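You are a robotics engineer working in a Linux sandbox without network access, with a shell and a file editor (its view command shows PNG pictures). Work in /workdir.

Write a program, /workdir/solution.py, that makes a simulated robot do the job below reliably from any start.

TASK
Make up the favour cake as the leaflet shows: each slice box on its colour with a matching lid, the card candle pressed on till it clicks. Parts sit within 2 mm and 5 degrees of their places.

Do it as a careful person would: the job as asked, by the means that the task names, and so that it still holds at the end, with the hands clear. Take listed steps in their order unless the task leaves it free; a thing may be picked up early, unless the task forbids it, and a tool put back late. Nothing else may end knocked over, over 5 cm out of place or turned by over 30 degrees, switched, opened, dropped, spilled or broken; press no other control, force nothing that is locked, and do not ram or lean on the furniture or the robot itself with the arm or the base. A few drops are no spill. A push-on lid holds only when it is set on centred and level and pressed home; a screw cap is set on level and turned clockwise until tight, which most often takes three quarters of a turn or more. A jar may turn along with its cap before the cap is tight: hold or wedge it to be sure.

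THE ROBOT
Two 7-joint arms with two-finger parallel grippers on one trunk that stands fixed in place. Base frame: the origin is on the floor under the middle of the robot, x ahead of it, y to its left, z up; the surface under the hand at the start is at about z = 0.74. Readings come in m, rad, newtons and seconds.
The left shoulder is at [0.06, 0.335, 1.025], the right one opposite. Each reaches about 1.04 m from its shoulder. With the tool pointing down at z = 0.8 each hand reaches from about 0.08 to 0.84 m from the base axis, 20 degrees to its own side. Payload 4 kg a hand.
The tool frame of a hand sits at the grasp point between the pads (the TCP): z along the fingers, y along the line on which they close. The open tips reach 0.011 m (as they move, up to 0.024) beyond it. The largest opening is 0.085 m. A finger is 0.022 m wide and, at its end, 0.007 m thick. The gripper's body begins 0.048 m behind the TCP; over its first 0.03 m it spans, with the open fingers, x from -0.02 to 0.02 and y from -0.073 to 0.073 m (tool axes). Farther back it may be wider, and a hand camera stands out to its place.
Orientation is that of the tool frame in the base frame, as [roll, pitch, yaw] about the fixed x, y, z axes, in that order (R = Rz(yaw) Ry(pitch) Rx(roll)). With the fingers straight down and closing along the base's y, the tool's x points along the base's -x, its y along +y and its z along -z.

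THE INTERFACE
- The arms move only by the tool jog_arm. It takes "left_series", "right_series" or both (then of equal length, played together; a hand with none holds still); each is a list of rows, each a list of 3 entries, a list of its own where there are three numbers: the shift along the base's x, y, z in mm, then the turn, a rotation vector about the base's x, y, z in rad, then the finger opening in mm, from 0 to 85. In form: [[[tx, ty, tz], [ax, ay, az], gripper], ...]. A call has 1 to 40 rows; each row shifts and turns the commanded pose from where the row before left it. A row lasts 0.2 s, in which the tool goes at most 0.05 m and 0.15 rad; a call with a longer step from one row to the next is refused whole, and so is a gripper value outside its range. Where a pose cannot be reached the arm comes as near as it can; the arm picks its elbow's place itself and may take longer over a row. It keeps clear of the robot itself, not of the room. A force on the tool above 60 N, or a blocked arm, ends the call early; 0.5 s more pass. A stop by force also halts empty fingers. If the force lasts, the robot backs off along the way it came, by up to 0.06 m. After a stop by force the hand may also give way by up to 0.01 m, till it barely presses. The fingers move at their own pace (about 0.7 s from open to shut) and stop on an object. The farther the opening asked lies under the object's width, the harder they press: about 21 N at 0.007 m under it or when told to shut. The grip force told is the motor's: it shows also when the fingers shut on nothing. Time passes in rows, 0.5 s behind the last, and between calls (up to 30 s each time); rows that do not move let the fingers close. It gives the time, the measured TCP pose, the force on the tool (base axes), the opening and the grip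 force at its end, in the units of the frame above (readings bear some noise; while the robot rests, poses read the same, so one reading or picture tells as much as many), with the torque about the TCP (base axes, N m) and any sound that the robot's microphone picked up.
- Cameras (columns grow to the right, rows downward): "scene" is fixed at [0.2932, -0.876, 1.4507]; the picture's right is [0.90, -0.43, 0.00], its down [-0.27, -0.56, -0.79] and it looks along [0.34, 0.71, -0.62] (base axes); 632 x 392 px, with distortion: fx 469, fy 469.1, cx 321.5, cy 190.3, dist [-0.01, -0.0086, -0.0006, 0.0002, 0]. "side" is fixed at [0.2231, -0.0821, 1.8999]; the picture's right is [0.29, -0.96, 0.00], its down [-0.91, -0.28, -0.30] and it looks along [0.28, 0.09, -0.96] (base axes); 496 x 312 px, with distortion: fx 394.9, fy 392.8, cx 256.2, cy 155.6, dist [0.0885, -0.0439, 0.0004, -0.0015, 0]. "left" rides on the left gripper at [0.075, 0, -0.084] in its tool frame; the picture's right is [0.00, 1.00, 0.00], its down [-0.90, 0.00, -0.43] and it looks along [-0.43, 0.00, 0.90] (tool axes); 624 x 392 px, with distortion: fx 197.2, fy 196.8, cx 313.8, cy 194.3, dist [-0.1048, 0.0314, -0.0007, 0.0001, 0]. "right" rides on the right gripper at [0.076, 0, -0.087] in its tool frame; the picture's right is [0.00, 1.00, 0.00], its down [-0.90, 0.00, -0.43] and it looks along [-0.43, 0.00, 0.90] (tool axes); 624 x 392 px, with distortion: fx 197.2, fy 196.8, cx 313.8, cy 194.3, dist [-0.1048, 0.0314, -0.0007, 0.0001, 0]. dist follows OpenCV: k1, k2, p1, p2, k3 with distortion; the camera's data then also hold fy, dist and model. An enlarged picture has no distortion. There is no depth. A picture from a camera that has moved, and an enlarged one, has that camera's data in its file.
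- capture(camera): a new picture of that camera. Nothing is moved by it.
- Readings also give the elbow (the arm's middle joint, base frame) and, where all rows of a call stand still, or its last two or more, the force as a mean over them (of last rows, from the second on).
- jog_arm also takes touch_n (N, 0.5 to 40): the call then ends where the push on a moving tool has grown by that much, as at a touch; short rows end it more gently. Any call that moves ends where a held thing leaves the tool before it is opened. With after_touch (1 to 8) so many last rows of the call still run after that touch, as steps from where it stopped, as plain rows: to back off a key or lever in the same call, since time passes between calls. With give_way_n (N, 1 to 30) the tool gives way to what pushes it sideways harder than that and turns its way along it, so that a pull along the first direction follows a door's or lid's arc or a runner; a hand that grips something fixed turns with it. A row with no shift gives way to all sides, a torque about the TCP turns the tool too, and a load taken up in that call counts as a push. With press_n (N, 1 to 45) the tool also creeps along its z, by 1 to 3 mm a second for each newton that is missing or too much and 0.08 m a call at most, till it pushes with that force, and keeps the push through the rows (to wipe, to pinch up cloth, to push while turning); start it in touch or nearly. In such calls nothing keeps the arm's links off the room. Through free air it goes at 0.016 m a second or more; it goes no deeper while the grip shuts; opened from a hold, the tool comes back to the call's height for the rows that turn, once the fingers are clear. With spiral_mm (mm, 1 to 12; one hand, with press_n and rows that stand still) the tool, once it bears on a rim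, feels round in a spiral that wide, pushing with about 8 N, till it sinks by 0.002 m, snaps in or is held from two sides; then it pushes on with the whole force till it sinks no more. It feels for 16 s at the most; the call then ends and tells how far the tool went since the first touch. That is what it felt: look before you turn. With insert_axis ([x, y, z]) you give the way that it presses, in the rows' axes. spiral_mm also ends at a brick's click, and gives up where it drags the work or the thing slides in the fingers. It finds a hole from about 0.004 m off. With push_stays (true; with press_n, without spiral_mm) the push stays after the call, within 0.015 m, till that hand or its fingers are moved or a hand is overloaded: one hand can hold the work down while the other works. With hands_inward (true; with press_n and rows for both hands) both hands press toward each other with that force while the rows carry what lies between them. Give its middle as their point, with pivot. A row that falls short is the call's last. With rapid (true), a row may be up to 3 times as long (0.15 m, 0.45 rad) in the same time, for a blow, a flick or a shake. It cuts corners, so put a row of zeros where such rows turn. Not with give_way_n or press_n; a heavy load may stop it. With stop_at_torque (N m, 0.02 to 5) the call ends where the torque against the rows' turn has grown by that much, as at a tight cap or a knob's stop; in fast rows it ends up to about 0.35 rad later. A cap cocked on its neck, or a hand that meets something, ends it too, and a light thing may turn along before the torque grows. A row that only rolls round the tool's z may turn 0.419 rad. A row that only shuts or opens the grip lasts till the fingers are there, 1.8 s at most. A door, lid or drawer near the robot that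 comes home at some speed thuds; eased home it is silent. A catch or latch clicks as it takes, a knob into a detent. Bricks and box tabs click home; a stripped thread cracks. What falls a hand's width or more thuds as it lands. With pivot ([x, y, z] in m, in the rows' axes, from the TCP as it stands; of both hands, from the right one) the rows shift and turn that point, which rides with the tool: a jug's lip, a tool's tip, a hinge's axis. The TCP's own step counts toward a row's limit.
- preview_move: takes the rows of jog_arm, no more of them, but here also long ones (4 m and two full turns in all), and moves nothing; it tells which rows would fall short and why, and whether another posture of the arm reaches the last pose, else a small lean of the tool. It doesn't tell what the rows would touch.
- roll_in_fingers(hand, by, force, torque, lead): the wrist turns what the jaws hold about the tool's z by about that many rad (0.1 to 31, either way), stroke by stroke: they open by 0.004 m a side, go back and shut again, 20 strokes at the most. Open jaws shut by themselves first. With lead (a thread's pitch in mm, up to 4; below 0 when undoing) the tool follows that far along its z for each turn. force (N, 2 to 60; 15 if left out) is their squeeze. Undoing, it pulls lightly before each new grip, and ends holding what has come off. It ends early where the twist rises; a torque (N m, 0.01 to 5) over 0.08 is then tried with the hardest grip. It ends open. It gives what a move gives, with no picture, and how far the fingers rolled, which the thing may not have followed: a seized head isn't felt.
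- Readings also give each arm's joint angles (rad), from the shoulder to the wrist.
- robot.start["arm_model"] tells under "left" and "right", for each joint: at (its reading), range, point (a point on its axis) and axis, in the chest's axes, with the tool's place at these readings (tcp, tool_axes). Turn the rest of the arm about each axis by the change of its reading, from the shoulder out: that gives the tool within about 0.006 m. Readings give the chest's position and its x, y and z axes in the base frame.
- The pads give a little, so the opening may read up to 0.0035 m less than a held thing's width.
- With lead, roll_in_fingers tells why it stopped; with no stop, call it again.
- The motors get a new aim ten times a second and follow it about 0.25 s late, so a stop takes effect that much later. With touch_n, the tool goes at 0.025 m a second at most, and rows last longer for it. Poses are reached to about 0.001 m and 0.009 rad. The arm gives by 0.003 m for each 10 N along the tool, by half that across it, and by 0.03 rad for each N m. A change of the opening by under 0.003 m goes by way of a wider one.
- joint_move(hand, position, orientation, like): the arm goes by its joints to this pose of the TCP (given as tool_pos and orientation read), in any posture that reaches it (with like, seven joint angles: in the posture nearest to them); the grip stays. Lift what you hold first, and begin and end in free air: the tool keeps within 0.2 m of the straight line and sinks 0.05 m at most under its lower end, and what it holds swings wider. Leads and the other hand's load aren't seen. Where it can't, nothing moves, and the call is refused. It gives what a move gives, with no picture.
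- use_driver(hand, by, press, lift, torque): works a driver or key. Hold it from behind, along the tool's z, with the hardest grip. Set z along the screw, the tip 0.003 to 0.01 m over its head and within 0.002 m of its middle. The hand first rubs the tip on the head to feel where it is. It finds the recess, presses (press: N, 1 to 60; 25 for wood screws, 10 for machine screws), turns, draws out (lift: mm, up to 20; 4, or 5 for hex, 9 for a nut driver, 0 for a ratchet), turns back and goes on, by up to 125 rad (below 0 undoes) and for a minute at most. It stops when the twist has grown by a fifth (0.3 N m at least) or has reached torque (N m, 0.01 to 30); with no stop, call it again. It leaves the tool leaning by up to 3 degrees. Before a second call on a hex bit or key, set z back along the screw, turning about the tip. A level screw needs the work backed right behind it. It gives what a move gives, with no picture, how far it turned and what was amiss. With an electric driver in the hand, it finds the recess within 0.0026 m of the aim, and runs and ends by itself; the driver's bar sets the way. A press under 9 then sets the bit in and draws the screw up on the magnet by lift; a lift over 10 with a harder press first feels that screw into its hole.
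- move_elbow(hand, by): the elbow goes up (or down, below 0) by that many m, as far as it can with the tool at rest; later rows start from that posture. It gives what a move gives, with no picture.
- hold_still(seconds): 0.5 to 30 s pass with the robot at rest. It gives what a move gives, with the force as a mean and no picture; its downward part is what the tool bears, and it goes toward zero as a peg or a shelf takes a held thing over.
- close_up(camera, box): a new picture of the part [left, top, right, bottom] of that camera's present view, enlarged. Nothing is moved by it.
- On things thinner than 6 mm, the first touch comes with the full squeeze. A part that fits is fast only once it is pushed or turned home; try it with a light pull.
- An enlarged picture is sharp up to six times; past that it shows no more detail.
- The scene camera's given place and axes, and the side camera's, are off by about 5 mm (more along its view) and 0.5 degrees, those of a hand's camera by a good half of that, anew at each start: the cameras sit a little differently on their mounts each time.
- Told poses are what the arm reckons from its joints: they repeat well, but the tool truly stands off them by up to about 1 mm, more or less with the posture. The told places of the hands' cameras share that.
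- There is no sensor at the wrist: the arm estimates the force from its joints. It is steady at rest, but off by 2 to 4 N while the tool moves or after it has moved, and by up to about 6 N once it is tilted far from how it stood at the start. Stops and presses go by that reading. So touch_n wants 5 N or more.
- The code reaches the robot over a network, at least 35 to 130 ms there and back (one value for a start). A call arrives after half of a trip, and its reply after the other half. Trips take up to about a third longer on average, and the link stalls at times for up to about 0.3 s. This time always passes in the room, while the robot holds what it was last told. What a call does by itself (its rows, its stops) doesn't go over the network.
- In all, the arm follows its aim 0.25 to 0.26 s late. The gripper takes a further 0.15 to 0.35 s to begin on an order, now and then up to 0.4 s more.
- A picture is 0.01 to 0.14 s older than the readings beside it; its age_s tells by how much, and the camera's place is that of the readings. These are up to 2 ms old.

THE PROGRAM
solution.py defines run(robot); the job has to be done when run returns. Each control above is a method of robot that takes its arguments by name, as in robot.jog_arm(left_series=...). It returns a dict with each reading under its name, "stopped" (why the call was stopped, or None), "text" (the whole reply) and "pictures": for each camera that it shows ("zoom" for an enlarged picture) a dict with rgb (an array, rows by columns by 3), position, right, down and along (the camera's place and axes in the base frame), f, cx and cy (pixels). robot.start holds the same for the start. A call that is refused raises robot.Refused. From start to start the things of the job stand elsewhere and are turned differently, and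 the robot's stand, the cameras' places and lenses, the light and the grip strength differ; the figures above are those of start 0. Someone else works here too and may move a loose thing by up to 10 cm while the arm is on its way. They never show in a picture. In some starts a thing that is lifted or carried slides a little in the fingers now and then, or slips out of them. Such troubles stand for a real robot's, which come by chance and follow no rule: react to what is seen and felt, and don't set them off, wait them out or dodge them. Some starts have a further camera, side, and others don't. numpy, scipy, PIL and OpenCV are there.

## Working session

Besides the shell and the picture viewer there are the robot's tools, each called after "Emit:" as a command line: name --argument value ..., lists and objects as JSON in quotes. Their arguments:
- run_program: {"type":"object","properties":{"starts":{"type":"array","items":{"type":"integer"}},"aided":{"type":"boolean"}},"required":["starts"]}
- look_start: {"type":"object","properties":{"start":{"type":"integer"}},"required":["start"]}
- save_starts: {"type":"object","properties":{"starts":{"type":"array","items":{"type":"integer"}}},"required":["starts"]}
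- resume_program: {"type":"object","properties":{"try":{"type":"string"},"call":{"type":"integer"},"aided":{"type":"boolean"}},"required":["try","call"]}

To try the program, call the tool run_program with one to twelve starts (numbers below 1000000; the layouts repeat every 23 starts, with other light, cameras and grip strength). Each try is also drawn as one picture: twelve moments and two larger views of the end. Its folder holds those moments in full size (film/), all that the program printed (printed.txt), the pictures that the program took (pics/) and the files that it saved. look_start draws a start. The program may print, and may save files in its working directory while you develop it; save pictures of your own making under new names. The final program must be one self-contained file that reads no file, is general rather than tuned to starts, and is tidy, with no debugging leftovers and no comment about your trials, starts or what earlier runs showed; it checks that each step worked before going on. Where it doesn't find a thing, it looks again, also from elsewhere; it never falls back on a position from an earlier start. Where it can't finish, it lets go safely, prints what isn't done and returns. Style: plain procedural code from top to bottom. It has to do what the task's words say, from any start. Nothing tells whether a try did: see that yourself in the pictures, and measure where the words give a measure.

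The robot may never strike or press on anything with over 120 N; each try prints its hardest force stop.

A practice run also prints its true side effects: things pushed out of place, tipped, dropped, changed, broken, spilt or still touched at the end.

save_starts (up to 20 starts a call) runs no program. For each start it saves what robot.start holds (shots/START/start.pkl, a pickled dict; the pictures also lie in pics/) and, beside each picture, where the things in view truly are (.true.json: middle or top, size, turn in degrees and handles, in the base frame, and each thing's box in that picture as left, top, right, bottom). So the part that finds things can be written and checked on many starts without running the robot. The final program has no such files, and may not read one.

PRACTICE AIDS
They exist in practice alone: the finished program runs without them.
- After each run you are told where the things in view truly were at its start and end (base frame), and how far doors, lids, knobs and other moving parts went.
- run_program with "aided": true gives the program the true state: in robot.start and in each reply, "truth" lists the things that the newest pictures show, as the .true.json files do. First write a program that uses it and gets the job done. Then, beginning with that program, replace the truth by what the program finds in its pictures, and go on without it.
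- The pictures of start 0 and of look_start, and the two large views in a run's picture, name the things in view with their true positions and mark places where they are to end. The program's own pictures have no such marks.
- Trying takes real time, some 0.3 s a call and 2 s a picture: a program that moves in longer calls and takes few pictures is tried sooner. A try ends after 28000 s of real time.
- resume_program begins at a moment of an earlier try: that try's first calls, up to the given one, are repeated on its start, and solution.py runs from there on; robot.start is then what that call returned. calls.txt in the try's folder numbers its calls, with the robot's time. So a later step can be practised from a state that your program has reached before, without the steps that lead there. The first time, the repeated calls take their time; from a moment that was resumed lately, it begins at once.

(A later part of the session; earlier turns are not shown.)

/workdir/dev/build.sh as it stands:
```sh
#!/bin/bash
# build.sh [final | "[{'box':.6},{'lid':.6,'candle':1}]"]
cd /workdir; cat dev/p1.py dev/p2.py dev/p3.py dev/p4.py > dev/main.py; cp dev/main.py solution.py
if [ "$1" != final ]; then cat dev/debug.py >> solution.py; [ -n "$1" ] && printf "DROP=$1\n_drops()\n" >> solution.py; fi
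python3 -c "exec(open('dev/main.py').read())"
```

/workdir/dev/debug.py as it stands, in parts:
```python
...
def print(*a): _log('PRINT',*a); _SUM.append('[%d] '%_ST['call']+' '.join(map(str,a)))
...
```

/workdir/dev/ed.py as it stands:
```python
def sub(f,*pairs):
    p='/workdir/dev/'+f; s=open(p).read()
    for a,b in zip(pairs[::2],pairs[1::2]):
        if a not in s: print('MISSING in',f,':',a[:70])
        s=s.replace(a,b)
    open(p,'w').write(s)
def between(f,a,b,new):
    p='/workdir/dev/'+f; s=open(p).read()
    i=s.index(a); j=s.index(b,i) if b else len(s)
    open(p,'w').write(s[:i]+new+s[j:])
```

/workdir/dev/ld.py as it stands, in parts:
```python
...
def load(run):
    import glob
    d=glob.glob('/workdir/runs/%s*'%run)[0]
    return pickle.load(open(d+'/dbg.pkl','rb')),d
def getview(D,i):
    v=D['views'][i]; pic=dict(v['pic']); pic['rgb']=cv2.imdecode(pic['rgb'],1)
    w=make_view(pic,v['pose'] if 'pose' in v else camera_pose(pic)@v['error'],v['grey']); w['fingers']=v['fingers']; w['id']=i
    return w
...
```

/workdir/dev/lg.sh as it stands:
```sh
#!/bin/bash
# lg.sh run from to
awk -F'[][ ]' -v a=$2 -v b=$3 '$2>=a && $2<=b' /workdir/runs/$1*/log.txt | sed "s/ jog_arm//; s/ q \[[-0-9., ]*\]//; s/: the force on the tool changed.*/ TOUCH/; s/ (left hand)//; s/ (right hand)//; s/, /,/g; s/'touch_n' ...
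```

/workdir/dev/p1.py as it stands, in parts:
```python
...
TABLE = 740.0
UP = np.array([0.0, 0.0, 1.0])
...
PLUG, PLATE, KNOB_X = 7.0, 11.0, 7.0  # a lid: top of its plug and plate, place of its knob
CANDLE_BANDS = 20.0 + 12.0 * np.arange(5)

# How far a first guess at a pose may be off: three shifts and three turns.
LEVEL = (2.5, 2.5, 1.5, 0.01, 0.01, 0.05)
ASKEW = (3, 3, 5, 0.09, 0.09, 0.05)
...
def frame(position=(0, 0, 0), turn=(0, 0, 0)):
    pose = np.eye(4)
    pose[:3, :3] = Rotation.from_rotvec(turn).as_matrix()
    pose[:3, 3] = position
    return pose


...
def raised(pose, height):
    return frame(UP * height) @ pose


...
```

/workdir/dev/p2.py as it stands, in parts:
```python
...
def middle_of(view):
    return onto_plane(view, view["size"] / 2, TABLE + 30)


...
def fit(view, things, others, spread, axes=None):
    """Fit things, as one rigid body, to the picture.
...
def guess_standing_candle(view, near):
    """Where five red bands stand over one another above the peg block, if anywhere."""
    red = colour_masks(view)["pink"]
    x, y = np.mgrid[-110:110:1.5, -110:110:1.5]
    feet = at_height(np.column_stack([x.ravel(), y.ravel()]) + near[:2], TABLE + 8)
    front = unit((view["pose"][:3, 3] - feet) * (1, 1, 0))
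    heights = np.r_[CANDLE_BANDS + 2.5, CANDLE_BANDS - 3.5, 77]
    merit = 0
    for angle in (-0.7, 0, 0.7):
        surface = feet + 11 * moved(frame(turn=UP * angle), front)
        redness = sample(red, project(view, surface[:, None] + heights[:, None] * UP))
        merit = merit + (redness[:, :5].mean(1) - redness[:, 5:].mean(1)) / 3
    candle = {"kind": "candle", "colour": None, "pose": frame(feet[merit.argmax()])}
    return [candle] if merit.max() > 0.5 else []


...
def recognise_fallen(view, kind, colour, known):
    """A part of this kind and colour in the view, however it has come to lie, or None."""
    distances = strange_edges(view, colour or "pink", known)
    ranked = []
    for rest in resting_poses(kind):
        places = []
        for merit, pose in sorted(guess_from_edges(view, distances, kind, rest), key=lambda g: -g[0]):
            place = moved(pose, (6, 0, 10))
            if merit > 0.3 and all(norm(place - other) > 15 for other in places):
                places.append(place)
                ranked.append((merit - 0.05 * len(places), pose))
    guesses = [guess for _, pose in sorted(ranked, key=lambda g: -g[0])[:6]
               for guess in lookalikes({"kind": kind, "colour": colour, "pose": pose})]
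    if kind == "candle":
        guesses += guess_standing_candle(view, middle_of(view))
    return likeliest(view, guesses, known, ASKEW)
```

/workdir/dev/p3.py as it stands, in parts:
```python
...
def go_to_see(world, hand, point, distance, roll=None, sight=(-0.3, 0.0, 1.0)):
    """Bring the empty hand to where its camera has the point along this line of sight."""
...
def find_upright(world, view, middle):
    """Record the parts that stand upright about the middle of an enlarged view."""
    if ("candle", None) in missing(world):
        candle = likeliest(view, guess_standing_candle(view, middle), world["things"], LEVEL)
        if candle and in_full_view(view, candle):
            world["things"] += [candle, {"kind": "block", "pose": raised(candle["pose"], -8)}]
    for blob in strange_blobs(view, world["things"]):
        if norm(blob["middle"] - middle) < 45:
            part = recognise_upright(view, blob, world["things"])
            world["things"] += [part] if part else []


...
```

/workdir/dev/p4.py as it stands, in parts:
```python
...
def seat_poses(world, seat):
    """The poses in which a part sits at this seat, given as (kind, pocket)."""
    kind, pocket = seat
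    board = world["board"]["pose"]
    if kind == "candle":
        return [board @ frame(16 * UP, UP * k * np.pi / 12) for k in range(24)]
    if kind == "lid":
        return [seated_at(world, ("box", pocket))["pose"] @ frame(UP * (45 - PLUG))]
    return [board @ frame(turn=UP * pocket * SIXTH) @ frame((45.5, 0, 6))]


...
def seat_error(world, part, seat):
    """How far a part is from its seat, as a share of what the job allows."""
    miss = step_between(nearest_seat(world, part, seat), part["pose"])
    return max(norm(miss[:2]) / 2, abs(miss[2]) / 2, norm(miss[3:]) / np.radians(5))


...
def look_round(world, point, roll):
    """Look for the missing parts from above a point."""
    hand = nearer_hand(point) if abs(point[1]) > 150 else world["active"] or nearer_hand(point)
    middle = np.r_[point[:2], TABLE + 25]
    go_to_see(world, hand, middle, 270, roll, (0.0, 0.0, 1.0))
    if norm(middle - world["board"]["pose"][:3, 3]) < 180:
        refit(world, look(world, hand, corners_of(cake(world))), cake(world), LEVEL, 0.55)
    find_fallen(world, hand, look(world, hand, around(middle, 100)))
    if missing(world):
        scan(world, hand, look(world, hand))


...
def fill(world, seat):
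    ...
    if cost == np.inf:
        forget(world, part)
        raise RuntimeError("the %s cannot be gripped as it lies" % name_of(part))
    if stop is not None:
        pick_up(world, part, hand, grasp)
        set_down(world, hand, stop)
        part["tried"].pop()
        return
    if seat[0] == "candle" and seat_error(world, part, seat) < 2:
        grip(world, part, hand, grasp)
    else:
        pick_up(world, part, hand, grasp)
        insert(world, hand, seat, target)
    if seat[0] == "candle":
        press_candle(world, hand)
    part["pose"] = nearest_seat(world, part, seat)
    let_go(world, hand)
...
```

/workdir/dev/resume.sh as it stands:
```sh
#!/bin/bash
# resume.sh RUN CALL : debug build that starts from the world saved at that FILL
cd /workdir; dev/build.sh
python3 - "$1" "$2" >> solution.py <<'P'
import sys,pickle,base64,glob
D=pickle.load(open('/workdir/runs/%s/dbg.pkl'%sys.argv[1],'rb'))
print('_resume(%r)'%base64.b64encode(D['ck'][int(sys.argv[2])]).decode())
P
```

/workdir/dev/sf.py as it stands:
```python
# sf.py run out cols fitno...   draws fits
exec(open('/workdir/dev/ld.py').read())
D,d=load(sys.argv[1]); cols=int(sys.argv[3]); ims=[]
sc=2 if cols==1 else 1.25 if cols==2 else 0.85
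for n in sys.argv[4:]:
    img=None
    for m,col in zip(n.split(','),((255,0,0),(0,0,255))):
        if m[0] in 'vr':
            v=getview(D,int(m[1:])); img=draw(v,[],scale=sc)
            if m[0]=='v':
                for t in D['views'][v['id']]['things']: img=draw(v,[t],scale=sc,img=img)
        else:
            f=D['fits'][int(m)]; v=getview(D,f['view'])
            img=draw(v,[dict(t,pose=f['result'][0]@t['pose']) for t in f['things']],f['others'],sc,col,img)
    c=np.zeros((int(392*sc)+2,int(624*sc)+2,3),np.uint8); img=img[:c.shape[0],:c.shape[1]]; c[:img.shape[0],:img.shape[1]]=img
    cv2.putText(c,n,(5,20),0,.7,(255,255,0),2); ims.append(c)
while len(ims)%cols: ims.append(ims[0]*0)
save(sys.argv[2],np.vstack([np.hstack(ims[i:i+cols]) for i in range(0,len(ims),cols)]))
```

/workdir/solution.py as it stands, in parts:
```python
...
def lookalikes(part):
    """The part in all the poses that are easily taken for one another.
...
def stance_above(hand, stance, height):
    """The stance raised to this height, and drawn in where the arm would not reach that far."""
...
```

```bash
cd /workdir && dev/lg.sh 016_start29 0 50 | grep -v "fit#.*board" | cut -c1-170 | head -120; dev/resume.sh 015_start36 288; grep -E "PRINT|TESTDROP" runs/015_start36/log.txt runs/015_start31/log.txt runs/015_start26/log.txt | cut -c1-130
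```

```text
[0 0s] FILL ('lid',4)
[1 610s]   . right 5  [498.2,-71.6,948.2] F [0.6,-0.1,0.0] w 0.0848 0.0 
[3 610s]   likeliest 18 yellow lid
[3 610s]   fit#1 lid 1 ([580.7,-114.5,740.8],[51.0,70.8,-67.2]) share 0.65 moved 0.0
[4 610s]   likeliest 18 None
[4 610s]   likeliest 6 None
[4 610s] FALLEN view 3 missing [('lid','yellow')] box ([624.3,-34.0,746.4],[0.1,-0.2,178.4])
[6 626s]   . right 19  [623.0,-116.8,947.7] F [-0.3,0.1,1.1] w 0.0848 0.0 
[8 626s]   likeliest 18 yellow lid
[8 626s]   fit#3 lid 1 ([592.6,-120.9,746.9],[-66.3,58.9,168.3]) share 0.61 moved 0.0
[9 626s]   likeliest 18 None
[9 626s]   likeliest 6 None
[9 626s] FALLEN view 8 missing [('lid','yellow')] box ([623.0,-33.6,746.4],[0.2,0.1,178.4])
[11 645s]   . right 30  [554.7,15.7,947.7] F [-1.0,-1.3,-0.4] w 0.0848 0.1 
[13 645s]   likeliest 18 None
[13 645s] FALLEN view 13 missing [('lid','yellow')] box ([623.9,-34.8,746.5],[-0.1,0.3,178.3])
[15 654s]   . right 17  [380.4,-560.9,1039.1] F [-0.6,-0.7,-1.7] w 0.0848 0.1 
[16 662s]   . left 35  [653.2,62.7,1031.4] F [0.3,-0.2,-0.7] w 0.0848 0.1 
[18 666s]   . left 16  [379.8,559.0,1041.2] F [0.5,-1.6,0.2] w 0.0848 0.1 
[19 674s]   . right 37  [654.0,-61.9,1028.7] F [-1.2,-1.0,1.8] w 0.0848 0.0 
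[21 680s]   . right 26  [481.9,-58.6,1030.2] F [1.2,-1.3,0.4] w 0.0848 0.0 
[23 684s]   . right 13  [480.4,-249.5,1030.0] F [-1.4,1.1,-1.1] w 0.0848 0.0 
[25 684s]   likeliest 18 yellow lid
[25 684s]   fit#5 lid 1 ([563.1,-141.9,765.1],[179.2,-22.9,58.8]) share 0.95 moved 0.0
[26 684s]   likeliest 18 yellow lid
[26 684s]   fit#6 lid 1 ([563.1,-141.1,760.8],[-179.2,-25.6,58.6]) share 0.87 moved 0.0
[26 684s]   likeliest 6 yellow lid
[26 684s]   fit#7 lid 1 ([562.9,-141.4,762.0],[179.2,-25.8,58.7]) share 0.87 moved 0.0
[26 684s] FALLEN view 25 missing [] lid ([562.9,-141.4,762.0],[179.2,-25.8,58.7])
[26 684s] PLAN yellow lid ([562.9,-141.4,762.0],[179.2,-25.8,58.7]) 15.71 right lean 132 to ([563.6,-186.3,775.5],[69.7,0.0,-150.0])
[26 684s] PICK yellow lid right ([562.9,-141.4,762.0],[179.2,-25.8,58.7])
[27 702s]   . right 12  [607.6,-176.8,820.3] F [-1.5,0.8,1.3] w 0.0739 0.0 
[28 702s]   likeliest 3 yellow lid
[28 702s]   fit#8 lid 1 ([564.0,-143.7,763.8],[-179.6,-25.7,58.7]) share 0.78 moved 0.0
[29 704s]   . right 2  [605.8,-175.6,817.2] F [-0.6,1.7,1.4] w 0.0739 0.0 
[30 707s]   . right 14 {t8} [571.3,-145.4,772.1] F [0.1,0.8,0.1] w 0.0739 0.1 
[31 709s]   . right 1  [570.7,-145.8,772.7] F [2.7,3.1,0.7] w 0.0557 38.5 
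[32 711s]   . right 6  [570.8,-145.7,793.8] F [0.4,0.8,-2.1] w 0.0557 38.8 
[33 717s]   . right 30  [565.1,-195.9,835.0] F [0.9,1.0,-0.3] w 0.0557 38.7 
[34 717s]   fit#9 lid 1 ([565.8,-185.8,830.7],[70.0,0.1,-150.5]) share 0.85 moved 1.3
[34 717s] INHAND change ([-0.9,-0.5,-0.7],[0.4,-0.2,-0.6])
[35 719s]   . right 2  [563.4,-196.2,829.8] F [0.1,1.0,-1.4] w 0.0557 38.6 
[36 722s]   . right 14 {t7} [563.5,-196.0,780.0] F [-0.1,1.2,3.0] w 0.0557 39.2 
[37 723s]   . right 1  [563.2,-196.1,778.9] F [0.7,1.6,0.7] w 0.0739 0.0 
[38 725s]   . right 5  [579.3,-247.9,804.7] F [0.7,1.2,-1.6] w 0.0739 0.0 
[38 725s] FILL ('lid',4)
[39 729s]   . right 20  [600.7,-253.6,949.0] F [0.1,0.1,-0.8] w 0.0848 0.0 
[40 729s]   likeliest 18 yellow lid
[40 729s]   fit#10 lid 1 ([573.3,-188.1,740.0],[2.9,1.2,-128.6]) share 0.94 moved 0.0
[41 729s]   likeliest 18 yellow lid
[41 729s]   fit#11 lid 1 ([573.1,-188.1,740.3],[-0.0,0.6,-128.5]) share 0.97 moved 0.0
[41 729s]   likeliest 6 yellow lid
[41 729s]   fit#12 lid 1 ([573.1,-188.1,740.1],[0.0,0.3,-128.5]) share 0.99 moved 0.0
[41 729s] FALLEN view 40 missing [] lid ([573.1,-188.1,740.1],[0.0,0.3,-128.5])
[41 729s] PLAN yellow lid ([573.1,-188.1,740.1],[0.0,0.3,-128.5]) 0.24 right lean 4 to None
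[41 729s] PICK yellow lid right ([573.1,-188.1,740.1],[0.0,0.3,-128.5])
[42 745s]   . right 19  [573.1,-193.9,828.3] F [2.0,-0.2,0.6] w 0.0323 0.1 
[43 745s]   likeliest 3 yellow lid
[43 745s]   fit#13 lid 1 ([573.3,-189.0,741.1],[-0.0,0.2,-128.6]) share 0.93 moved 0.0
[44 746s]   . right 2  [573.0,-195.0,824.1] F [1.1,2.0,3.0] w 0.0323 0.1 
[45 749s]   . right 11 {t8} [570.1,-194.9,779.2] F [1.4,0.1,1.9] w 0.0323 0.2 
[46 751s]   . right 1  [570.2,-194.9,779.5] F [0.8,0.4,2.3] w 0.0136 39.3 
[47 752s]   . right 6  [570.6,-195.0,799.5] F [0.1,0.5,0.1] w 0.0136 38.8 
[48 756s]   . right 12  [569.7,-61.5,846.1] F [0.0,-0.5,0.6] w 0.0136 39.2 
[49 756s]   fit#15 lid 1 ([572.6,-55.7,808.8],[0.1,0.1,-122.5]) share 0.88 moved 0.9
[49 756s] INHAND change ([0.0,0.1,0.9],[0.0,-0.0,-0.3])
[50 758s]   . right 6  [642.7,-80.6,845.6] F [0.1,-0.5,0.5] w 0.0136 39.4 
runs/015_start36/log.txt:[131 261s] TESTDROP pink box 19
runs/015_start36/log.txt:[133 263s] PRINT setback: the pink box slipped out of the fingers
runs/015_start36/log.txt:[137 264s] PRINT setback: the pink box cannot be gripped as it lies
runs/015_start36/log.txt:[248 485s] TESTDROP pink lid 2
runs/015_start36/log.txt:[250 487s] PRINT setback: the pink lid slipped out of the fingers
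runs/015_start36/log.txt:[260 511s] PRINT setback: the pink lid slipped out of the fingers
runs/015_start36/log.txt:[286 570s] TESTDROP teal lid 14
runs/015_start36/log.txt:[288 573s] PRINT setback: the teal lid slipped out of the fingers
runs/015_start36/log.txt:[298 597s] PRINT setback: the teal lid cannot be gripped as it lies
runs/015_start36/log.txt:[302 612s] PRINT setback: the teal lid cannot be gripped as it lies
runs/015_start36/log.txt:[309 625s] PRINT setback: the teal lid cannot be gripped as it lies
runs/015_start36/log.txt:[313 646s] PRINT setback: the teal lid cannot be gripped as it lies
runs/015_start36/log.txt:[317 658s] PRINT setback: the teal lid cannot be gripped as it lies
runs/015_start36/log.txt:[321 669s] PRINT setback: the teal lid cannot be gripped as it lies
runs/015_start36/log.txt:[325 681s] PRINT setback: the teal lid cannot be gripped as it lies
runs/015_start36/log.txt:[326 695s] PRINT not done: teal lid, candle
runs/015_start31/log.txt:[168 307s] TESTDROP pink lid 4
runs/015_start31/log.txt:[170 310s] PRINT setback: the pink lid slipped out of the fingers
runs/015_start31/log.txt:[196 365s] TESTDROP teal lid 4
runs/015_start31/log.txt:[198 367s] PRINT setback: the teal lid slipped out of the fingers
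runs/015_start31/log.txt:[226 428s] TESTDROP yellow lid 7
runs/015_start31/log.txt:[228 430s] PRINT setback: the yellow lid slipped out of the fingers
runs/015_start31/log.txt:[255 492s] TESTDROP yellow lid 16
runs/015_start31/log.txt:[257 494s] PRINT setback: the yellow lid slipped out of the fingers
runs/015_start31/log.txt:[285 554s] TESTDROP teal lid 19
runs/015_start31/log.txt:[287 557s] PRINT setback: the teal lid slipped out of the fingers
runs/015_start31/log.txt:[315 619s] TESTDROP pink lid 0
runs/015_start31/log.txt:[317 621s] PRINT setback: the pink lid slipped out of the fingers
runs/015_start31/log.txt:[331 657s] PRINT setback: the pink lid slipped out of the fingers
runs/015_start31/log.txt:[335 658s] PRINT setback: the pink lid cannot be gripped as it lies
runs/015_start31/log.txt:[342 670s] PRINT setback: the pink lid cannot be gripped as it lies
runs/015_start31/log.txt:[346 692s] PRINT setback: the pink lid cannot be gripped as it lies
runs/015_start31/log.txt:[350 704s] PRINT setback: the pink lid cannot be gripped as it lies
runs/015_start31/log.txt:[354 716s] PRINT setback: the pink lid cannot be gripped as it lies
runs/015_start31/log.txt:[358 728s] PRINT setback: the pink lid cannot be gripped as it lies
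runs/015_start31/log.txt:[359 743s] PRINT not done: pink lid, candle
runs/015_start26/log.txt:[65 119s] PRINT setback: the pink box is no longer where it was
runs/015_start26/log.txt:[172 343s] TESTDROP pink lid 8
runs/015_start26/log.txt:[174 345s] PRINT setback: the pink lid slipped out of the fingers
runs/015_start26/log.txt:[201 403s] TESTDROP teal lid 14
runs/015_start26/log.txt:[203 406s] PRINT setback: the teal lid slipped out of the fingers
runs/015_start26/log.txt:[230 459s] TESTDROP yellow lid 4
runs/015_start26/log.txt:[232 461s] PRINT setback: the yellow lid slipped out of the fingers
runs/015_start26/log.txt:[259 517s] TESTDROP yellow lid 15
runs/015_start26/log.txt:[261 520s] PRINT setback: the yellow lid slipped out of the fingers
runs/015_start26/log.txt:[288 574s] TESTDROP teal lid 5
runs/015_start26/log.txt:[290 576s] PRINT setback: the teal lid slipped out of the fingers
runs/015_start26/log.txt:[316 633s] TESTDROP pink lid 0
runs/015_start26/log.txt:[318 635s] PRINT setback: the pink lid slipped out of the fingers
runs/015_start26/log.txt:[345 695s] TESTDROP candle 14
runs/015_start26/log.txt:[347 698s] PRINT setback: the candle slipped out of the fingers
runs/015_start26/log.txt:[417 848s] PRINT setback: a candle was not found
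runs/015_start26/log.txt:[485 1000s] PRINT setback: a candle was not found
runs/015_start26/log.txt:[551 1147s] PRINT setback: a candle was not found
runs/015_start26/log.txt:[628 1314s] PRINT setback: a candle was not found
runs/015_start26/log.txt:[697 1465s] PRINT setback: a candle was not found
runs/015_start26/log.txt:[768 1619s] PRINT setback: a candle was not found
runs/015_start26/log.txt:[843 1781s] PRINT setback: a candle was not found
runs/015_start26/log.txt:[844 1788s] PRINT not done: candle
```

```bash
cd /workdir && dev/lg.sh 015_start31 317 331 | grep -v "fit#.*board" | cut -c1-200; dev/lg.sh 015_start36 253 260 | grep -v "fit#.*board" | cut -c1-200; dev/lg.sh 015_start25 74 84 | grep -v "fit#.*board" | cut -c1-200
```

```text
[317 621s]   . right 3  [801.5,-311.3,934.2] F [1.3,1.6,-1.1] w 0.0 14.5 
[317 621s] PRINT setback: the pink lid slipped out of the fingers
[317 621s] FILL ('lid',3)
[318 623s]   . right 6  [788.6,-238.6,952.5] F [-0.9,0.3,-2.1] w 0.0849 0.0 
[319 624s]   . move_elbow right 0 {'by': 0.011631798421747675} [788.6,-239.0,952.2] F [-1.0,1.3,-2.7] w 0.0849 0.1 
[320 624s]   likeliest 18 pink lid
[320 624s]   fit#124 lid 1 ([797.8,-305.3,740.1],[1.4,-1.0,-45.3]) share 0.99 moved 0.0
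[321 624s]   likeliest 18 pink lid
[321 624s]   fit#125 lid 1 ([797.4,-305.3,740.1],[0.1,0.1,-45.3]) share 0.90 moved 0.0
[321 624s]   likeliest 6 pink lid
[321 624s]   fit#126 lid 1 ([797.5,-305.3,739.9],[0.2,0.0,-45.3]) share 0.91 moved 0.0
[321 624s] FALLEN view 320 missing [] lid ([797.5,-305.3,739.9],[0.2,0.0,-45.3])
[321 624s] PLAN pink lid ([797.5,-305.3,739.9],[0.2,0.0,-45.3]) 1.02 right lean 12 to None
[321 624s] PICK pink lid right ([797.5,-305.3,739.9],[0.2,0.0,-45.3])
[322 637s]   . right 7  [794.2,-320.8,829.2] F [0.5,0.2,-2.8] w 0.0321 0.1 
[323 637s]   likeliest 3 pink lid
[323 637s]   fit#127 lid 1 ([797.8,-304.7,741.5],[0.4,0.2,-45.2]) share 0.93 moved 0.0
[324 638s]   . right 2  [794.7,-319.8,825.6] F [0.7,0.7,-2.0] w 0.0321 0.1 
[325 641s]   . right 11 {t8} [800.6,-311.8,780.3] F [0.3,1.0,-2.4] w 0.0321 0.0 
[326 642s]   . right 1  [800.6,-311.6,780.5] F [-0.1,1.2,-2.7] w 0.0132 19.4 
[327 644s]   . right 5  [800.2,-311.6,800.7] F [0.9,1.4,-2.2] w 0.0132 19.7 
[328 652s]   . right 37  [511.4,29.2,848.3] F [0.6,-0.2,-2.1] w 0.0123 19.6 
[329 652s]   fit#131 lid 1 ([518.4,28.6,804.6],[-0.9,-0.1,179.2]) share 0.69 moved 5.1
[329 652s]   fit#132 lid 1 ([518.3,28.1,803.7],[-1.3,-0.1,179.0]) share 0.80 moved 5.7
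[329 652s] INHAND change ([0.5,-1.8,-5.4],[-1.3,-0.2,-1.2])
[330 656s]   . right 12  [549.1,67.2,863.6] F [0.3,-0.9,-1.9] w 0.0 15.3 !! ['stopped in row 8: the held thing left the tool; the commanded pose is now the measured one']
[331 657s]   . right 3  [549.3,66.9,903.4] F [-0.7,0.0,-1.3] w 0.0 15.1 
[331 657s] PRINT setback: the pink lid slipped out of the fingers
[331 657s] FILL ('lid',3)
[253 488s]   likeliest 18 pink lid
[253 488s]   fit#105 lid 1 ([728.9,-227.7,740.0],[-0.4,0.1,11.0]) share 0.99 moved 0.0
[253 488s]   likeliest 6 pink lid
[253 488s]   fit#106 lid 1 ([728.7,-227.6,740.2],[0.2,0.6,11.0]) share 1.00 moved 0.0
[253 488s] FALLEN view 252 missing [] lid ([728.7,-227.6,740.2],[0.2,0.6,11.0])
[253 488s] PLAN pink lid ([728.7,-227.6,740.2],[0.2,0.6,11.0]) 0.24 right lean 4 to None
[253 488s] PICK pink lid right ([728.7,-227.6,740.2],[0.2,0.6,11.0])
[254 503s]   . right 7  [734.6,-222.5,828.5] F [-1.6,0.4,-1.9] w 0.0319 0.0 
[255 503s]   likeliest 3 pink lid
[255 503s]   fit#107 lid 1 ([727.9,-227.3,740.9],[0.3,0.6,10.9]) share 0.89 moved 0.0
[256 505s]   . right 2  [734.2,-222.9,824.5] F [0.2,0.0,-1.8] w 0.0319 0.0 
[257 507s]   . right 11 {t8} [734.4,-224.5,778.8] F [-1.0,0.4,-0.7] w 0.0319 0.1 
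[258 509s]   . right 1  [734.4,-224.5,778.8] F [-0.7,0.4,-0.9] w 0.0 23.7 
[259 510s]   . right 5  [734.9,-224.3,799.3] F [-2.4,-0.4,-2.9] w 0.0 23.5 
[260 511s]   . right 3  [735.5,-224.0,839.3] F [-1.7,-0.4,-1.4] w 0.0 23.1 
[260 511s] PRINT setback: the pink lid slipped out of the fingers
[260 511s] FILL ('lid',3)
[74 133s]   . left 6  [574.1,181.8,946.8] F [-0.2,0.2,0.0] w 0.0851 0.0 
[75 133s]   likeliest 18 teal box
[75 133s]   fit#25 box 1 ([601.3,297.8,739.5],[0.2,-0.1,152.8]) share 0.94 moved 0.0
[76 133s]   likeliest 18 teal box
[76 133s]   fit#26 box 1 ([601.7,297.4,740.1],[0.2,0.2,152.8]) share 0.93 moved 0.0
[76 133s]   likeliest 6 teal box
[76 133s]   fit#27 box 1 ([601.7,297.5,740.0],[0.2,0.2,152.8]) share 0.93 moved 0.0
[76 133s] FALLEN view 75 missing [] box ([601.7,297.5,740.0],[0.2,0.2,152.8])
[76 133s] PLAN teal box ([773.1,312.4,739.0],[-0.1,-0.2,-116.3]) 0.72 left lean 16 to None
[76 133s] PLAN teal box ([601.7,297.5,740.0],[0.2,0.2,152.8]) 0.75 left lean 0 to None
[76 133s] PICK teal box left ([773.1,312.4,739.0],[-0.1,-0.2,-116.3])
[77 151s]   . left 13  [744.3,296.2,836.9] F [0.1,0.8,-1.0] w 0.02 0.0 
[78 151s]   likeliest 3 teal box
[78 151s]   fit#28 box 1 ([771.6,311.2,740.9],[0.2,-0.1,-116.3]) share 0.96 moved 0.0
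[79 154s]   . left 2  [743.8,293.9,833.8] F [-0.2,0.6,-0.7] w 0.02 0.1 
[80 156s]   . left 11 {t8} [756.0,288.9,788.7] F [0.6,0.9,0.5] w 0.02 0.0 
[81 158s]   . left 1  [756.4,287.9,788.6] F [-0.4,0.5,0.7] w 0.0024 24.2 
[82 159s]   . left 5  [756.1,288.0,809.2] F [-0.7,0.6,-1.5] w 0.0024 24.1 
[83 161s]   . left 31  [756.9,288.2,935.1] F [-0.7,1.1,0.4] w 0.0 22.7 !! ['stopped in row 7: the held thing left the tool; the commanded pose is now the measured one']
[84 162s]   . left 3  [756.4,288.6,971.2] F [-0.5,0.6,-1.1] w 0.0 22.6 
[84 162s] PRINT setback: the teal box slipped out of the fingers
[84 162s] FILL ('box',5)
```

Emit:
resume_program --try "015_start36" --call 288 --aided true

```text
start 36: the program ran to its end; ended at 701 s after 54 calls; force stops 0; side effects: none; picture: runs/017_start36/film.png
truly, at the start (base frame, m): cake board middle [0.482, 0.017, 0.754], turned 95.0 degrees; pink slice box middle [0.527, 0.224, 0.762], turned 176.0 degrees; pink slice lid middle [0.728, -0.228, 0.754], turned -75.0 degrees; yellow slice box middle [0.862, 0.377, 0.762], turned 85.0 degrees; yellow slice lid middle [0.702, -0.358, 0.754], turned 101.0 degrees; teal slice box middle [0.389, 0.242, 0.762], turned 82.0 degrees; teal slice lid middle [0.609, -0.152, 0.754], turned -11.0 degrees; pink slice box middle [0.724, 0.186, 0.762], turned 123.0 degrees; pink slice lid middle [0.468, -0.161, 0.754], turned -39.0 degrees; yellow slice box middle [0.51, 0.368, 0.762], turned -51.0 degrees; yellow slice lid middle [0.737, -0.042, 0.754], turned 102.0 degrees; teal slice box middle [0.738, 0.383, 0.762], turned -44.0 degrees; teal slice lid middle [0.522, -0.346, 0.754], turned -6.0 degrees; card candle middle [0.734, 0.054, 0.8], turned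 -87.0 degrees; peg block middle [0.734, 0.054, 0.75], turned -87.0 degrees
truly, at the end (base frame, m): cake board middle [0.479, 0.016, 0.754], turned 95.0 degrees; pink slice box middle [0.524, 0.019, 0.768], turned -85.0 degrees; pink slice lid middle [0.435, 0.011, 0.798], turned 94.0 degrees; yellow slice box middle [0.461, -0.025, 0.768], turned 155.0 degrees; yellow slice lid middle [0.499, 0.056, 0.798], turned -26.0 degrees; teal slice box middle [0.454, 0.052, 0.768], turned 34.0 degrees; teal slice lid middle [0.504, -0.021, 0.798], turned -145.0 degrees; pink slice box middle [0.435, 0.012, 0.768], turned 94.0 degrees; pink slice lid middle [0.525, 0.019, 0.798], turned -85.0 degrees; yellow slice box middle [0.499, 0.056, 0.768], turned -26.0 degrees; yellow slice lid middle [0.461, -0.025, 0.798], turned 155.0 degrees; teal slice box middle [0.504, -0.021, 0.768], turned -145.0 degrees; teal slice lid middle [0.455, 0.053, 0.798], turned 34.0 degrees; card candle middle [0.479, 0.016, 0.809], turned -83.0 degrees; brass button middle [0.503, 0.74, 0.746], turned -90.0 degrees; long divider middle [0.567, 0.765, 0.766], turned -90.0 degrees
[54] the cake is made up
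real 143 s cpu 30 s, 15 pictures
```

```bash
cd /workdir && ls runs | tail -3
dev/resume.sh 015_start31 331 && tail -c 100 solution.py | cut -c1-100
```

```text
015_start36
016_start29
017_start36
zwN7etI0MEWq/YBk3Zk5oej/jkUzMyf/vPwELF2g+LIdAAAAAAAAAAAAAAAAAAAAAAAAAAAAAAAAAAAAAAAAA8D+UdJRidS4=')
```

Emit:
resume_program --try "015_start31" --call 331 --aided true

```text
start 31: the program ran to its end; ended at 796 s after 58 calls; force stops 0; side effects: none; picture: runs/018_start31/film.png
truly, at the start (base frame, m): cake board middle [0.615, 0.08, 0.754], turned -90.0 degrees; pink slice box middle [0.362, 0.064, 0.762], turned -115.0 degrees; pink slice lid middle [0.798, -0.305, 0.754], turned -134.0 degrees; yellow slice box middle [0.627, 0.393, 0.762], turned -61.0 degrees; yellow slice lid middle [0.509, -0.207, 0.754], turned 103.0 degrees; teal slice box middle [0.836, 0.362, 0.762], turned 54.0 degrees; teal slice lid middle [0.444, -0.07, 0.754], turned -126.0 degrees; pink slice box middle [0.701, 0.246, 0.762], turned -37.0 degrees; pink slice lid middle [0.473, -0.365, 0.754], turned -34.0 degrees; yellow slice box middle [0.448, 0.469, 0.762], turned -105.0 degrees; yellow slice lid middle [0.708, -0.161, 0.754], turned 4.0 degrees; teal slice box middle [0.563, 0.269, 0.762], turned 72.0 degrees; teal slice lid middle [0.609, -0.13, 0.754], turned -78.0 degrees; card candle middle [0.769, 0.147, 0.8], turned -66.0 degrees
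truly, at the end (base frame, m): cake board middle [0.615, 0.08, 0.754], turned -90.0 degrees; pink slice box middle [0.57, 0.081, 0.768], turned 90.0 degrees; pink slice lid middle [0.57, 0.081, 0.798], turned 90.0 degrees; yellow slice box middle [0.638, 0.119, 0.768], turned -30.0 degrees; yellow slice lid middle [0.639, 0.119, 0.798], turned -30.0 degrees; teal slice box middle [0.593, 0.118, 0.768], turned 30.0 degrees; teal slice lid middle [0.638, 0.041, 0.798], turned -150.0 degrees; pink slice box middle [0.661, 0.08, 0.768], turned -90.0 degrees; pink slice lid middle [0.661, 0.08, 0.798], turned -90.0 degrees; yellow slice box middle [0.593, 0.041, 0.768], turned 150.0 degrees; yellow slice lid middle [0.594, 0.041, 0.798], turned 150.0 degrees; teal slice box middle [0.638, 0.041, 0.768], turned -150.0 degrees; teal slice lid middle [0.593, 0.119, 0.798], turned 30.0 degrees; card candle middle [0.615, 0.08, 0.809], turned -66.0 degrees; brass button middle [0.503, 0.79, 0.746], turned -90.0 degrees; long divider middle [0.567, 0.815, 0.766], turned -90.0 degrees
[58] the cake is made up
real 146 s cpu 47 s, 18 pictures
```

```bash
cd /workdir && dev/resume.sh 015_start25 359 && echo built
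```

```text
built
```

Emit:
resume_program --try "015_start25" --call 359 --aided true

```text
start 25: the program ran to its end; ended at 819 s after 22 calls; force stops 0; side effects: none; picture: runs/019_start25/film.png
truly, at the start (base frame, m): cake board middle [0.606, -0.036, 0.754], turned -89.0 degrees; pink slice box middle [0.52, 0.147, 0.762], turned 62.0 degrees; pink slice lid middle [0.796, -0.403, 0.754], turned 90.0 degrees; yellow slice box middle [0.646, 0.145, 0.762], turned -153.0 degrees; yellow slice lid middle [0.414, -0.075, 0.754], turned 87.0 degrees; teal slice box middle [0.629, 0.278, 0.762], turned 70.0 degrees; teal slice lid middle [0.555, -0.267, 0.754], turned 95.0 degrees; pink slice box middle [0.39, 0.037, 0.762], turned -108.0 degrees; pink slice lid middle [0.576, -0.379, 0.754], turned 160.0 degrees; yellow slice box middle [0.49, 0.293, 0.762], turned -128.0 degrees; yellow slice lid middle [0.654, -0.273, 0.754], turned 33.0 degrees; teal slice box middle [0.772, 0.311, 0.762], turned 154.0 degrees; teal slice lid middle [0.791, -0.288, 0.754], turned -18.0 degrees; card candle middle [0.734, 0.151, 0.8], turned -88.0 degrees; peg block middle [0.734, 0.151, 0.75], turned -88.0 degrees
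truly, at the end (base frame, m): cake board middle [0.606, -0.036, 0.754], turned -89.0 degrees; pink slice box middle [0.651, -0.035, 0.768], turned -89.0 degrees; pink slice lid middle [0.561, -0.037, 0.798], turned 92.0 degrees; yellow slice box middle [0.585, -0.075, 0.768], turned 151.0 degrees; yellow slice lid middle [0.629, 0.003, 0.798], turned -29.0 degrees; teal slice box middle [0.583, 0.002, 0.768], turned 31.0 degrees; teal slice lid middle [0.63, -0.074, 0.798], turned -149.0 degrees; pink slice box middle [0.561, -0.037, 0.768], turned 92.0 degrees; pink slice lid middle [0.651, -0.035, 0.798], turned -88.0 degrees; yellow slice box middle [0.628, 0.004, 0.768], turned -29.0 degrees; yellow slice lid middle [0.584, -0.075, 0.798], turned 151.0 degrees; teal slice box middle [0.63, -0.074, 0.768], turned -149.0 degrees; teal slice lid middle [0.583, 0.003, 0.798], turned 31.0 degrees; card candle middle [0.606, -0.036, 0.809], turned -24.0 degrees; brass button middle [0.503, 0.69, 0.746], turned -90.0 degrees; long divider middle [0.567, 0.715, 0.766], turned -90.0 degrees
[22] the cake is made up
real 53 s cpu 16 s, 7 pictures
```

```bash
cd /workdir && dev/lg.sh 019_start25 0 22 | grep -E "snap|PLAN|SEATED" | cut -c1-170; dev/resume.sh 015_start26 347 && echo built
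```

```text
[4 766s] PLAN candle ([614.5,-22.7,799.7],[65.3,-19.6,-20.4]) 0.55 right lean 4 to None
[18 811s]   . right 13 {t6} [606.1,-35.6,834.6] F [0.8,1.3,3.2] w 0.0216 29.3 !! ['heard: snap',"stopped in row 13 TOUCH
[21 814s] SEATED True ('candle',None) ([-0.3,-0.2,0.6],[0.1,-0.2,-0.0])
built
```

Emit:
resume_program --try "015_start26" --call 347 --aided true

```text
start 26: the program ran to its end; ended at 2228 s after 568 calls; force stops 0; side effects: none; picture: runs/020_start26/film.png
truly, at the start (base frame, m): cake board middle [0.601, 0.032, 0.754], turned -91.0 degrees; pink slice box middle [0.511, 0.29, 0.762], turned -80.0 degrees; pink slice lid middle [0.724, -0.137, 0.754], turned 145.0 degrees; yellow slice box middle [0.743, 0.364, 0.762], turned 3.0 degrees; yellow slice lid middle [0.395, -0.105, 0.754], turned -133.0 degrees; teal slice box middle [0.642, 0.42, 0.762], turned -82.0 degrees; teal slice lid middle [0.681, -0.378, 0.754], turned 7.0 degrees; pink slice box middle [0.65, 0.24, 0.762], turned -91.0 degrees; pink slice lid middle [0.393, -0.368, 0.754], turned 149.0 degrees; yellow slice box middle [0.384, 0.032, 0.762], turned -110.0 degrees; yellow slice lid middle [0.508, -0.174, 0.754], turned -98.0 degrees; teal slice box middle [0.503, 0.428, 0.762], turned 48.0 degrees; teal slice lid middle [0.609, -0.183, 0.754], turned -72.0 degrees; card candle middle [0.749, 0.12, 0.8], turned -90.0 degrees; peg block middle [0.749, 0.12, 0.75], turned -90.0 degrees
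truly, at the end (base frame, m): cake board middle [0.601, 0.032, 0.754], turned -91.0 degrees; pink slice box middle [0.646, 0.031, 0.768], turned -90.0 degrees; pink slice lid middle [0.646, 0.032, 0.798], turned -90.0 degrees; yellow slice box middle [0.624, 0.071, 0.768], turned -31.0 degrees; yellow slice lid middle [0.578, -0.006, 0.798], turned 150.0 degrees; teal slice box middle [0.622, -0.007, 0.768], turned -151.0 degrees; teal slice lid middle [0.58, 0.072, 0.798], turned 29.0 degrees; pink slice box middle [0.556, 0.033, 0.768], turned 90.0 degrees; pink slice lid middle [0.557, 0.033, 0.798], turned 90.0 degrees; yellow slice box middle [0.578, -0.006, 0.768], turned 150.0 degrees; yellow slice lid middle [0.624, 0.071, 0.798], turned -31.0 degrees; teal slice box middle [0.579, 0.072, 0.768], turned 29.0 degrees; teal slice lid middle [0.622, -0.007, 0.798], turned -151.0 degrees; card candle middle [0.601, 0.032, 0.81], turned -90.0 degrees; brass button middle [0.503, 0.74, 0.746], turned -90.0 degrees; long divider middle [0.567, 0.765, 0.766], turned -90.0 degrees
[73] setback: a candle was not found
[144] setback: a candle was not found
[216] setback: a candle was not found
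[290] setback: a candle was not found
[361] setback: a candle was not found
[430] setback: a candle was not found
[497] setback: a candle was not found
[567] setback: a candle was not found
[568] not done: candle
real 1505 s cpu 586 s, 356 pictures
```

```bash
cd /workdir && dev/lg.sh 020_start26 0 14 | cut -c1-170; python3 dev/sf.py 020_start26 a.png 2 r3 r7 r11 r2
```

```text
[0 0s] FILL ('candle',None)
[1 699s]   . left 5  [548.1,86.3,947.4] F [0.2,-0.9,-0.2] w 0.0853 0.0 
[2 699s]   fit#0 board 13 ([600.7,31.6,740.7],[0.0,0.1,-0.9]) share 0.87 moved 1.5
[3 699s]   likeliest 36 None
[3 699s] FALLEN view 3 missing [('candle',None)] lid ([556.0,32.7,784.8],[-0.0,-0.1,179.7])
[5 710s]   . left 19  [581.7,-41.1,947.2] F [-1.7,1.8,0.5] w 0.0853 0.1 
[6 710s]   fit#1 board 13 ([600.5,32.6,740.4],[-0.0,0.1,-1.0]) share 0.85 moved 1.1
[7 710s]   likeliest 36 None
[7 710s] FALLEN view 7 missing [('candle',None)] lid ([555.8,33.9,784.5],[0.0,-0.1,179.6])
[9 724s]   . left 30  [652.5,88.9,947.3] F [-1.1,-0.7,-0.1] w 0.0853 0.2 
[10 724s]   fit#2 board 13 ([600.0,31.3,740.5],[0.1,-0.1,-1.0]) share 0.87 moved 1.4
[11 724s]   likeliest 36 None
[11 724s] FALLEN view 11 missing [('candle',None)] lid ([555.2,32.4,784.5],[-0.1,0.1,179.7])
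[13 734s]   . left 17  [381.0,560.0,1040.8] F [-2.0,-0.3,0.7] w 0.0853 0.2 
[14 743s]   . right 37  [651.5,-64.8,1028.2] F [-0.5,0.3,-0.6] w 0.0853 0.0 
```

View /workdir/out/a.png

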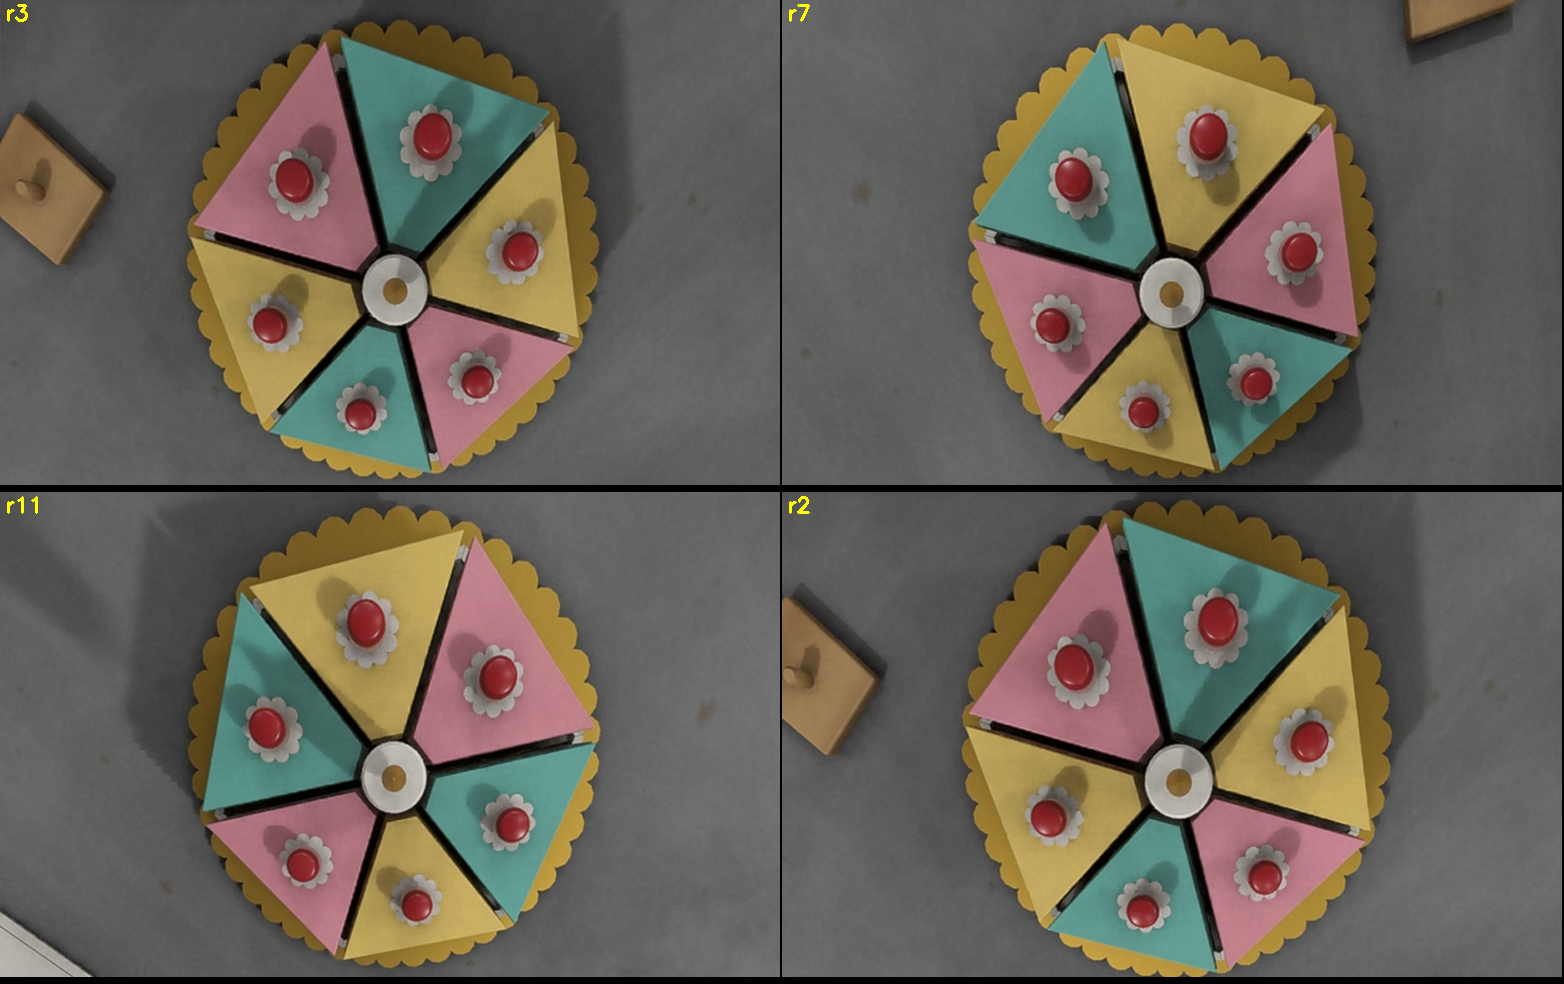

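```bash
cd /workdir && python3 - <<'E'
exec(open('/workdir/dev/ed.py').read())
sub('p2.py','''        guesses += guess_standing_candle(view, middle_of(view))
''','''        guesses += guess_standing_candle(view, middle_of(view))
        guesses += [{"kind": kind, "colour": None, "pose": raised(thing["pose"], PEG_FOOT[thing["kind"]])}
                    for thing in known if thing["kind"] in PEG_FOOT]
''','near[:2], TABLE + 8)','near[:2], TABLE + PEG_FOOT["block"])')
sub('p1.py','''CANDLE_BANDS = 20.0 + 12.0 * np.arange(5)
''','''CANDLE_BANDS = 20.0 + 12.0 * np.arange(5)
PEG_FOOT = {"block": 8.0, "board": 16.0}  # the height at which the candle stands on these
''')
sub('p3.py','raised(candle["pose"], -8)','raised(candle["pose"], -PEG_FOOT["block"])')
sub('p4.py','frame(16 * UP, UP * k','frame(PEG_FOOT["board"] * UP, UP * k',
'go_to_see(world, hand, middle, 270, roll, (0.0, 0.0, 1.0))','go_to_see(world, hand, middle, 270, roll, (0.0 if roll is None else -0.3, 0.0, 1.0))')
E
dev/build.sh; python3 - <<'E'
exec(open('/workdir/dev/ld.py').read())
import glob
for run in ['020_start26']+['015_start%d'%i for i in (23,24,27,28,29,30,31,36)]:
    D,d=load(run)
    ids=[int(x) for x in re.findall(r'FALLEN view (\d+)',open(d+'/log.txt').read())]
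    out=[]
    for i in (ids[:5] if run[:3]=='020' else ids[-6:]):
        V=D['views'][i]; v=getview(D,i); known=[t for t in V['things'] if t['kind']!='candle']
        b=[t for t in known if t['kind']=='board'][0]
        g={'kind':'candle','colour':None,'pose':raised(b['pose'],16)}
        m,s=fit(v,[g],known,ASKEW); out.append((i,round(float(s),2),((m@g['pose']-g['pose'])[:3,3].round(0).tolist()) if s>.5 else ''))
    print(run,out); del D
E
```

```text
020_start26 [(3, 1.0, [0.0, -0.0, 2.0]), (7, 1.0, [0.0, 0.0, 2.0]), (11, 1.0, [-0.0, -0.0, 3.0]), (29, 0.0, ''), (37, 0.0, '')]
015_start23 [(102, 0.0, ''), (197, 0.26, ''), (225, 0.0, ''), (311, 0.3, '')]
015_start24 [(202, 0.32, ''), (232, 0.28, ''), (262, 0.39, ''), (290, 0.0, ''), (319, 0.28, ''), (348, 0.33, '')]
015_start27 [(296, 0.36, ''), (298, 0.0, ''), (300, 0.0, ''), (303, 0.43, ''), (307, 0.46, ''), (309, 0.0, '')]
015_start28 [(294, 0.0, ''), (296, 0.0, ''), (299, 0.0, ''), (303, 0.0, ''), (305, 0.0, ''), (320, 0.0, '')]
015_start29 [(339, 0.27, ''), (343, 0.27, ''), (347, 0.25, ''), (351, 0.19, ''), (355, 0.3, ''), (359, 0.21, '')]
015_start30 [(118, 0.53, [-4.0, 3.0, -0.0]), (147, 0.0, ''), (176, 0.43, ''), (207, 0.24, ''), (211, 0.36, ''), (342, 0.38, '')]
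015_start31 [(338, 0.29, ''), (341, 0.0, ''), (345, 0.29, ''), (349, 0.28, ''), (353, 0.31, ''), (357, 0.31, '')]
015_start36 [(305, 0.26, ''), (308, 0.0, ''), (312, 0.29, ''), (316, 0.29, ''), (320, 0.28, ''), (324, 0.33, '')]
```

```bash
cd /workdir && python3 - <<'E'
exec(open('/workdir/dev/ed.py').read())
sub('p4.py','seat_error(world, part, seat) < 2:','seat_error(world, part, seat) < 3:')
E
dev/resume.sh 015_start26 347 && echo built
```

```text
built
```

Emit:
resume_program --try "015_start26" --call 347 --aided true

```text
start 26: the program ran to its end; ended at 728 s after 14 calls; force stops 0; side effects: none; picture: runs/021_start26/film.png
truly, at the start (base frame, m): cake board middle [0.601, 0.032, 0.754], turned -91.0 degrees; pink slice box middle [0.511, 0.29, 0.762], turned -80.0 degrees; pink slice lid middle [0.724, -0.137, 0.754], turned 145.0 degrees; yellow slice box middle [0.743, 0.364, 0.762], turned 3.0 degrees; yellow slice lid middle [0.395, -0.105, 0.754], turned -133.0 degrees; teal slice box middle [0.642, 0.42, 0.762], turned -82.0 degrees; teal slice lid middle [0.681, -0.378, 0.754], turned 7.0 degrees; pink slice box middle [0.65, 0.24, 0.762], turned -91.0 degrees; pink slice lid middle [0.393, -0.368, 0.754], turned 149.0 degrees; yellow slice box middle [0.384, 0.032, 0.762], turned -110.0 degrees; yellow slice lid middle [0.508, -0.174, 0.754], turned -98.0 degrees; teal slice box middle [0.503, 0.428, 0.762], turned 48.0 degrees; teal slice lid middle [0.609, -0.183, 0.754], turned -72.0 degrees; card candle middle [0.749, 0.12, 0.8], turned -90.0 degrees; peg block middle [0.749, 0.12, 0.75], turned -90.0 degrees
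truly, at the end (base frame, m): cake board middle [0.601, 0.032, 0.754], turned -91.0 degrees; pink slice box middle [0.646, 0.031, 0.768], turned -90.0 degrees; pink slice lid middle [0.646, 0.031, 0.798], turned -90.0 degrees; yellow slice box middle [0.624, 0.071, 0.768], turned -31.0 degrees; yellow slice lid middle [0.579, -0.006, 0.798], turned 150.0 degrees; teal slice box middle [0.623, -0.007, 0.768], turned -151.0 degrees; teal slice lid middle [0.58, 0.072, 0.798], turned 29.0 degrees; pink slice box middle [0.556, 0.033, 0.768], turned 90.0 degrees; pink slice lid middle [0.557, 0.033, 0.798], turned 90.0 degrees; yellow slice box middle [0.578, -0.006, 0.768], turned 150.0 degrees; yellow slice lid middle [0.624, 0.071, 0.798], turned -31.0 degrees; teal slice box middle [0.58, 0.072, 0.768], turned 29.0 degrees; teal slice lid middle [0.623, -0.007, 0.798], turned -151.0 degrees; card candle middle [0.601, 0.032, 0.809], turned -90.0 degrees; long divider middle [0.567, 0.765, 0.766], turned -90.0 degrees; long divider middle [0.603, 0.765, 0.766], turned -90.0 degrees
[14] the cake is made up
real 30 s cpu 10 s, 5 pictures
```

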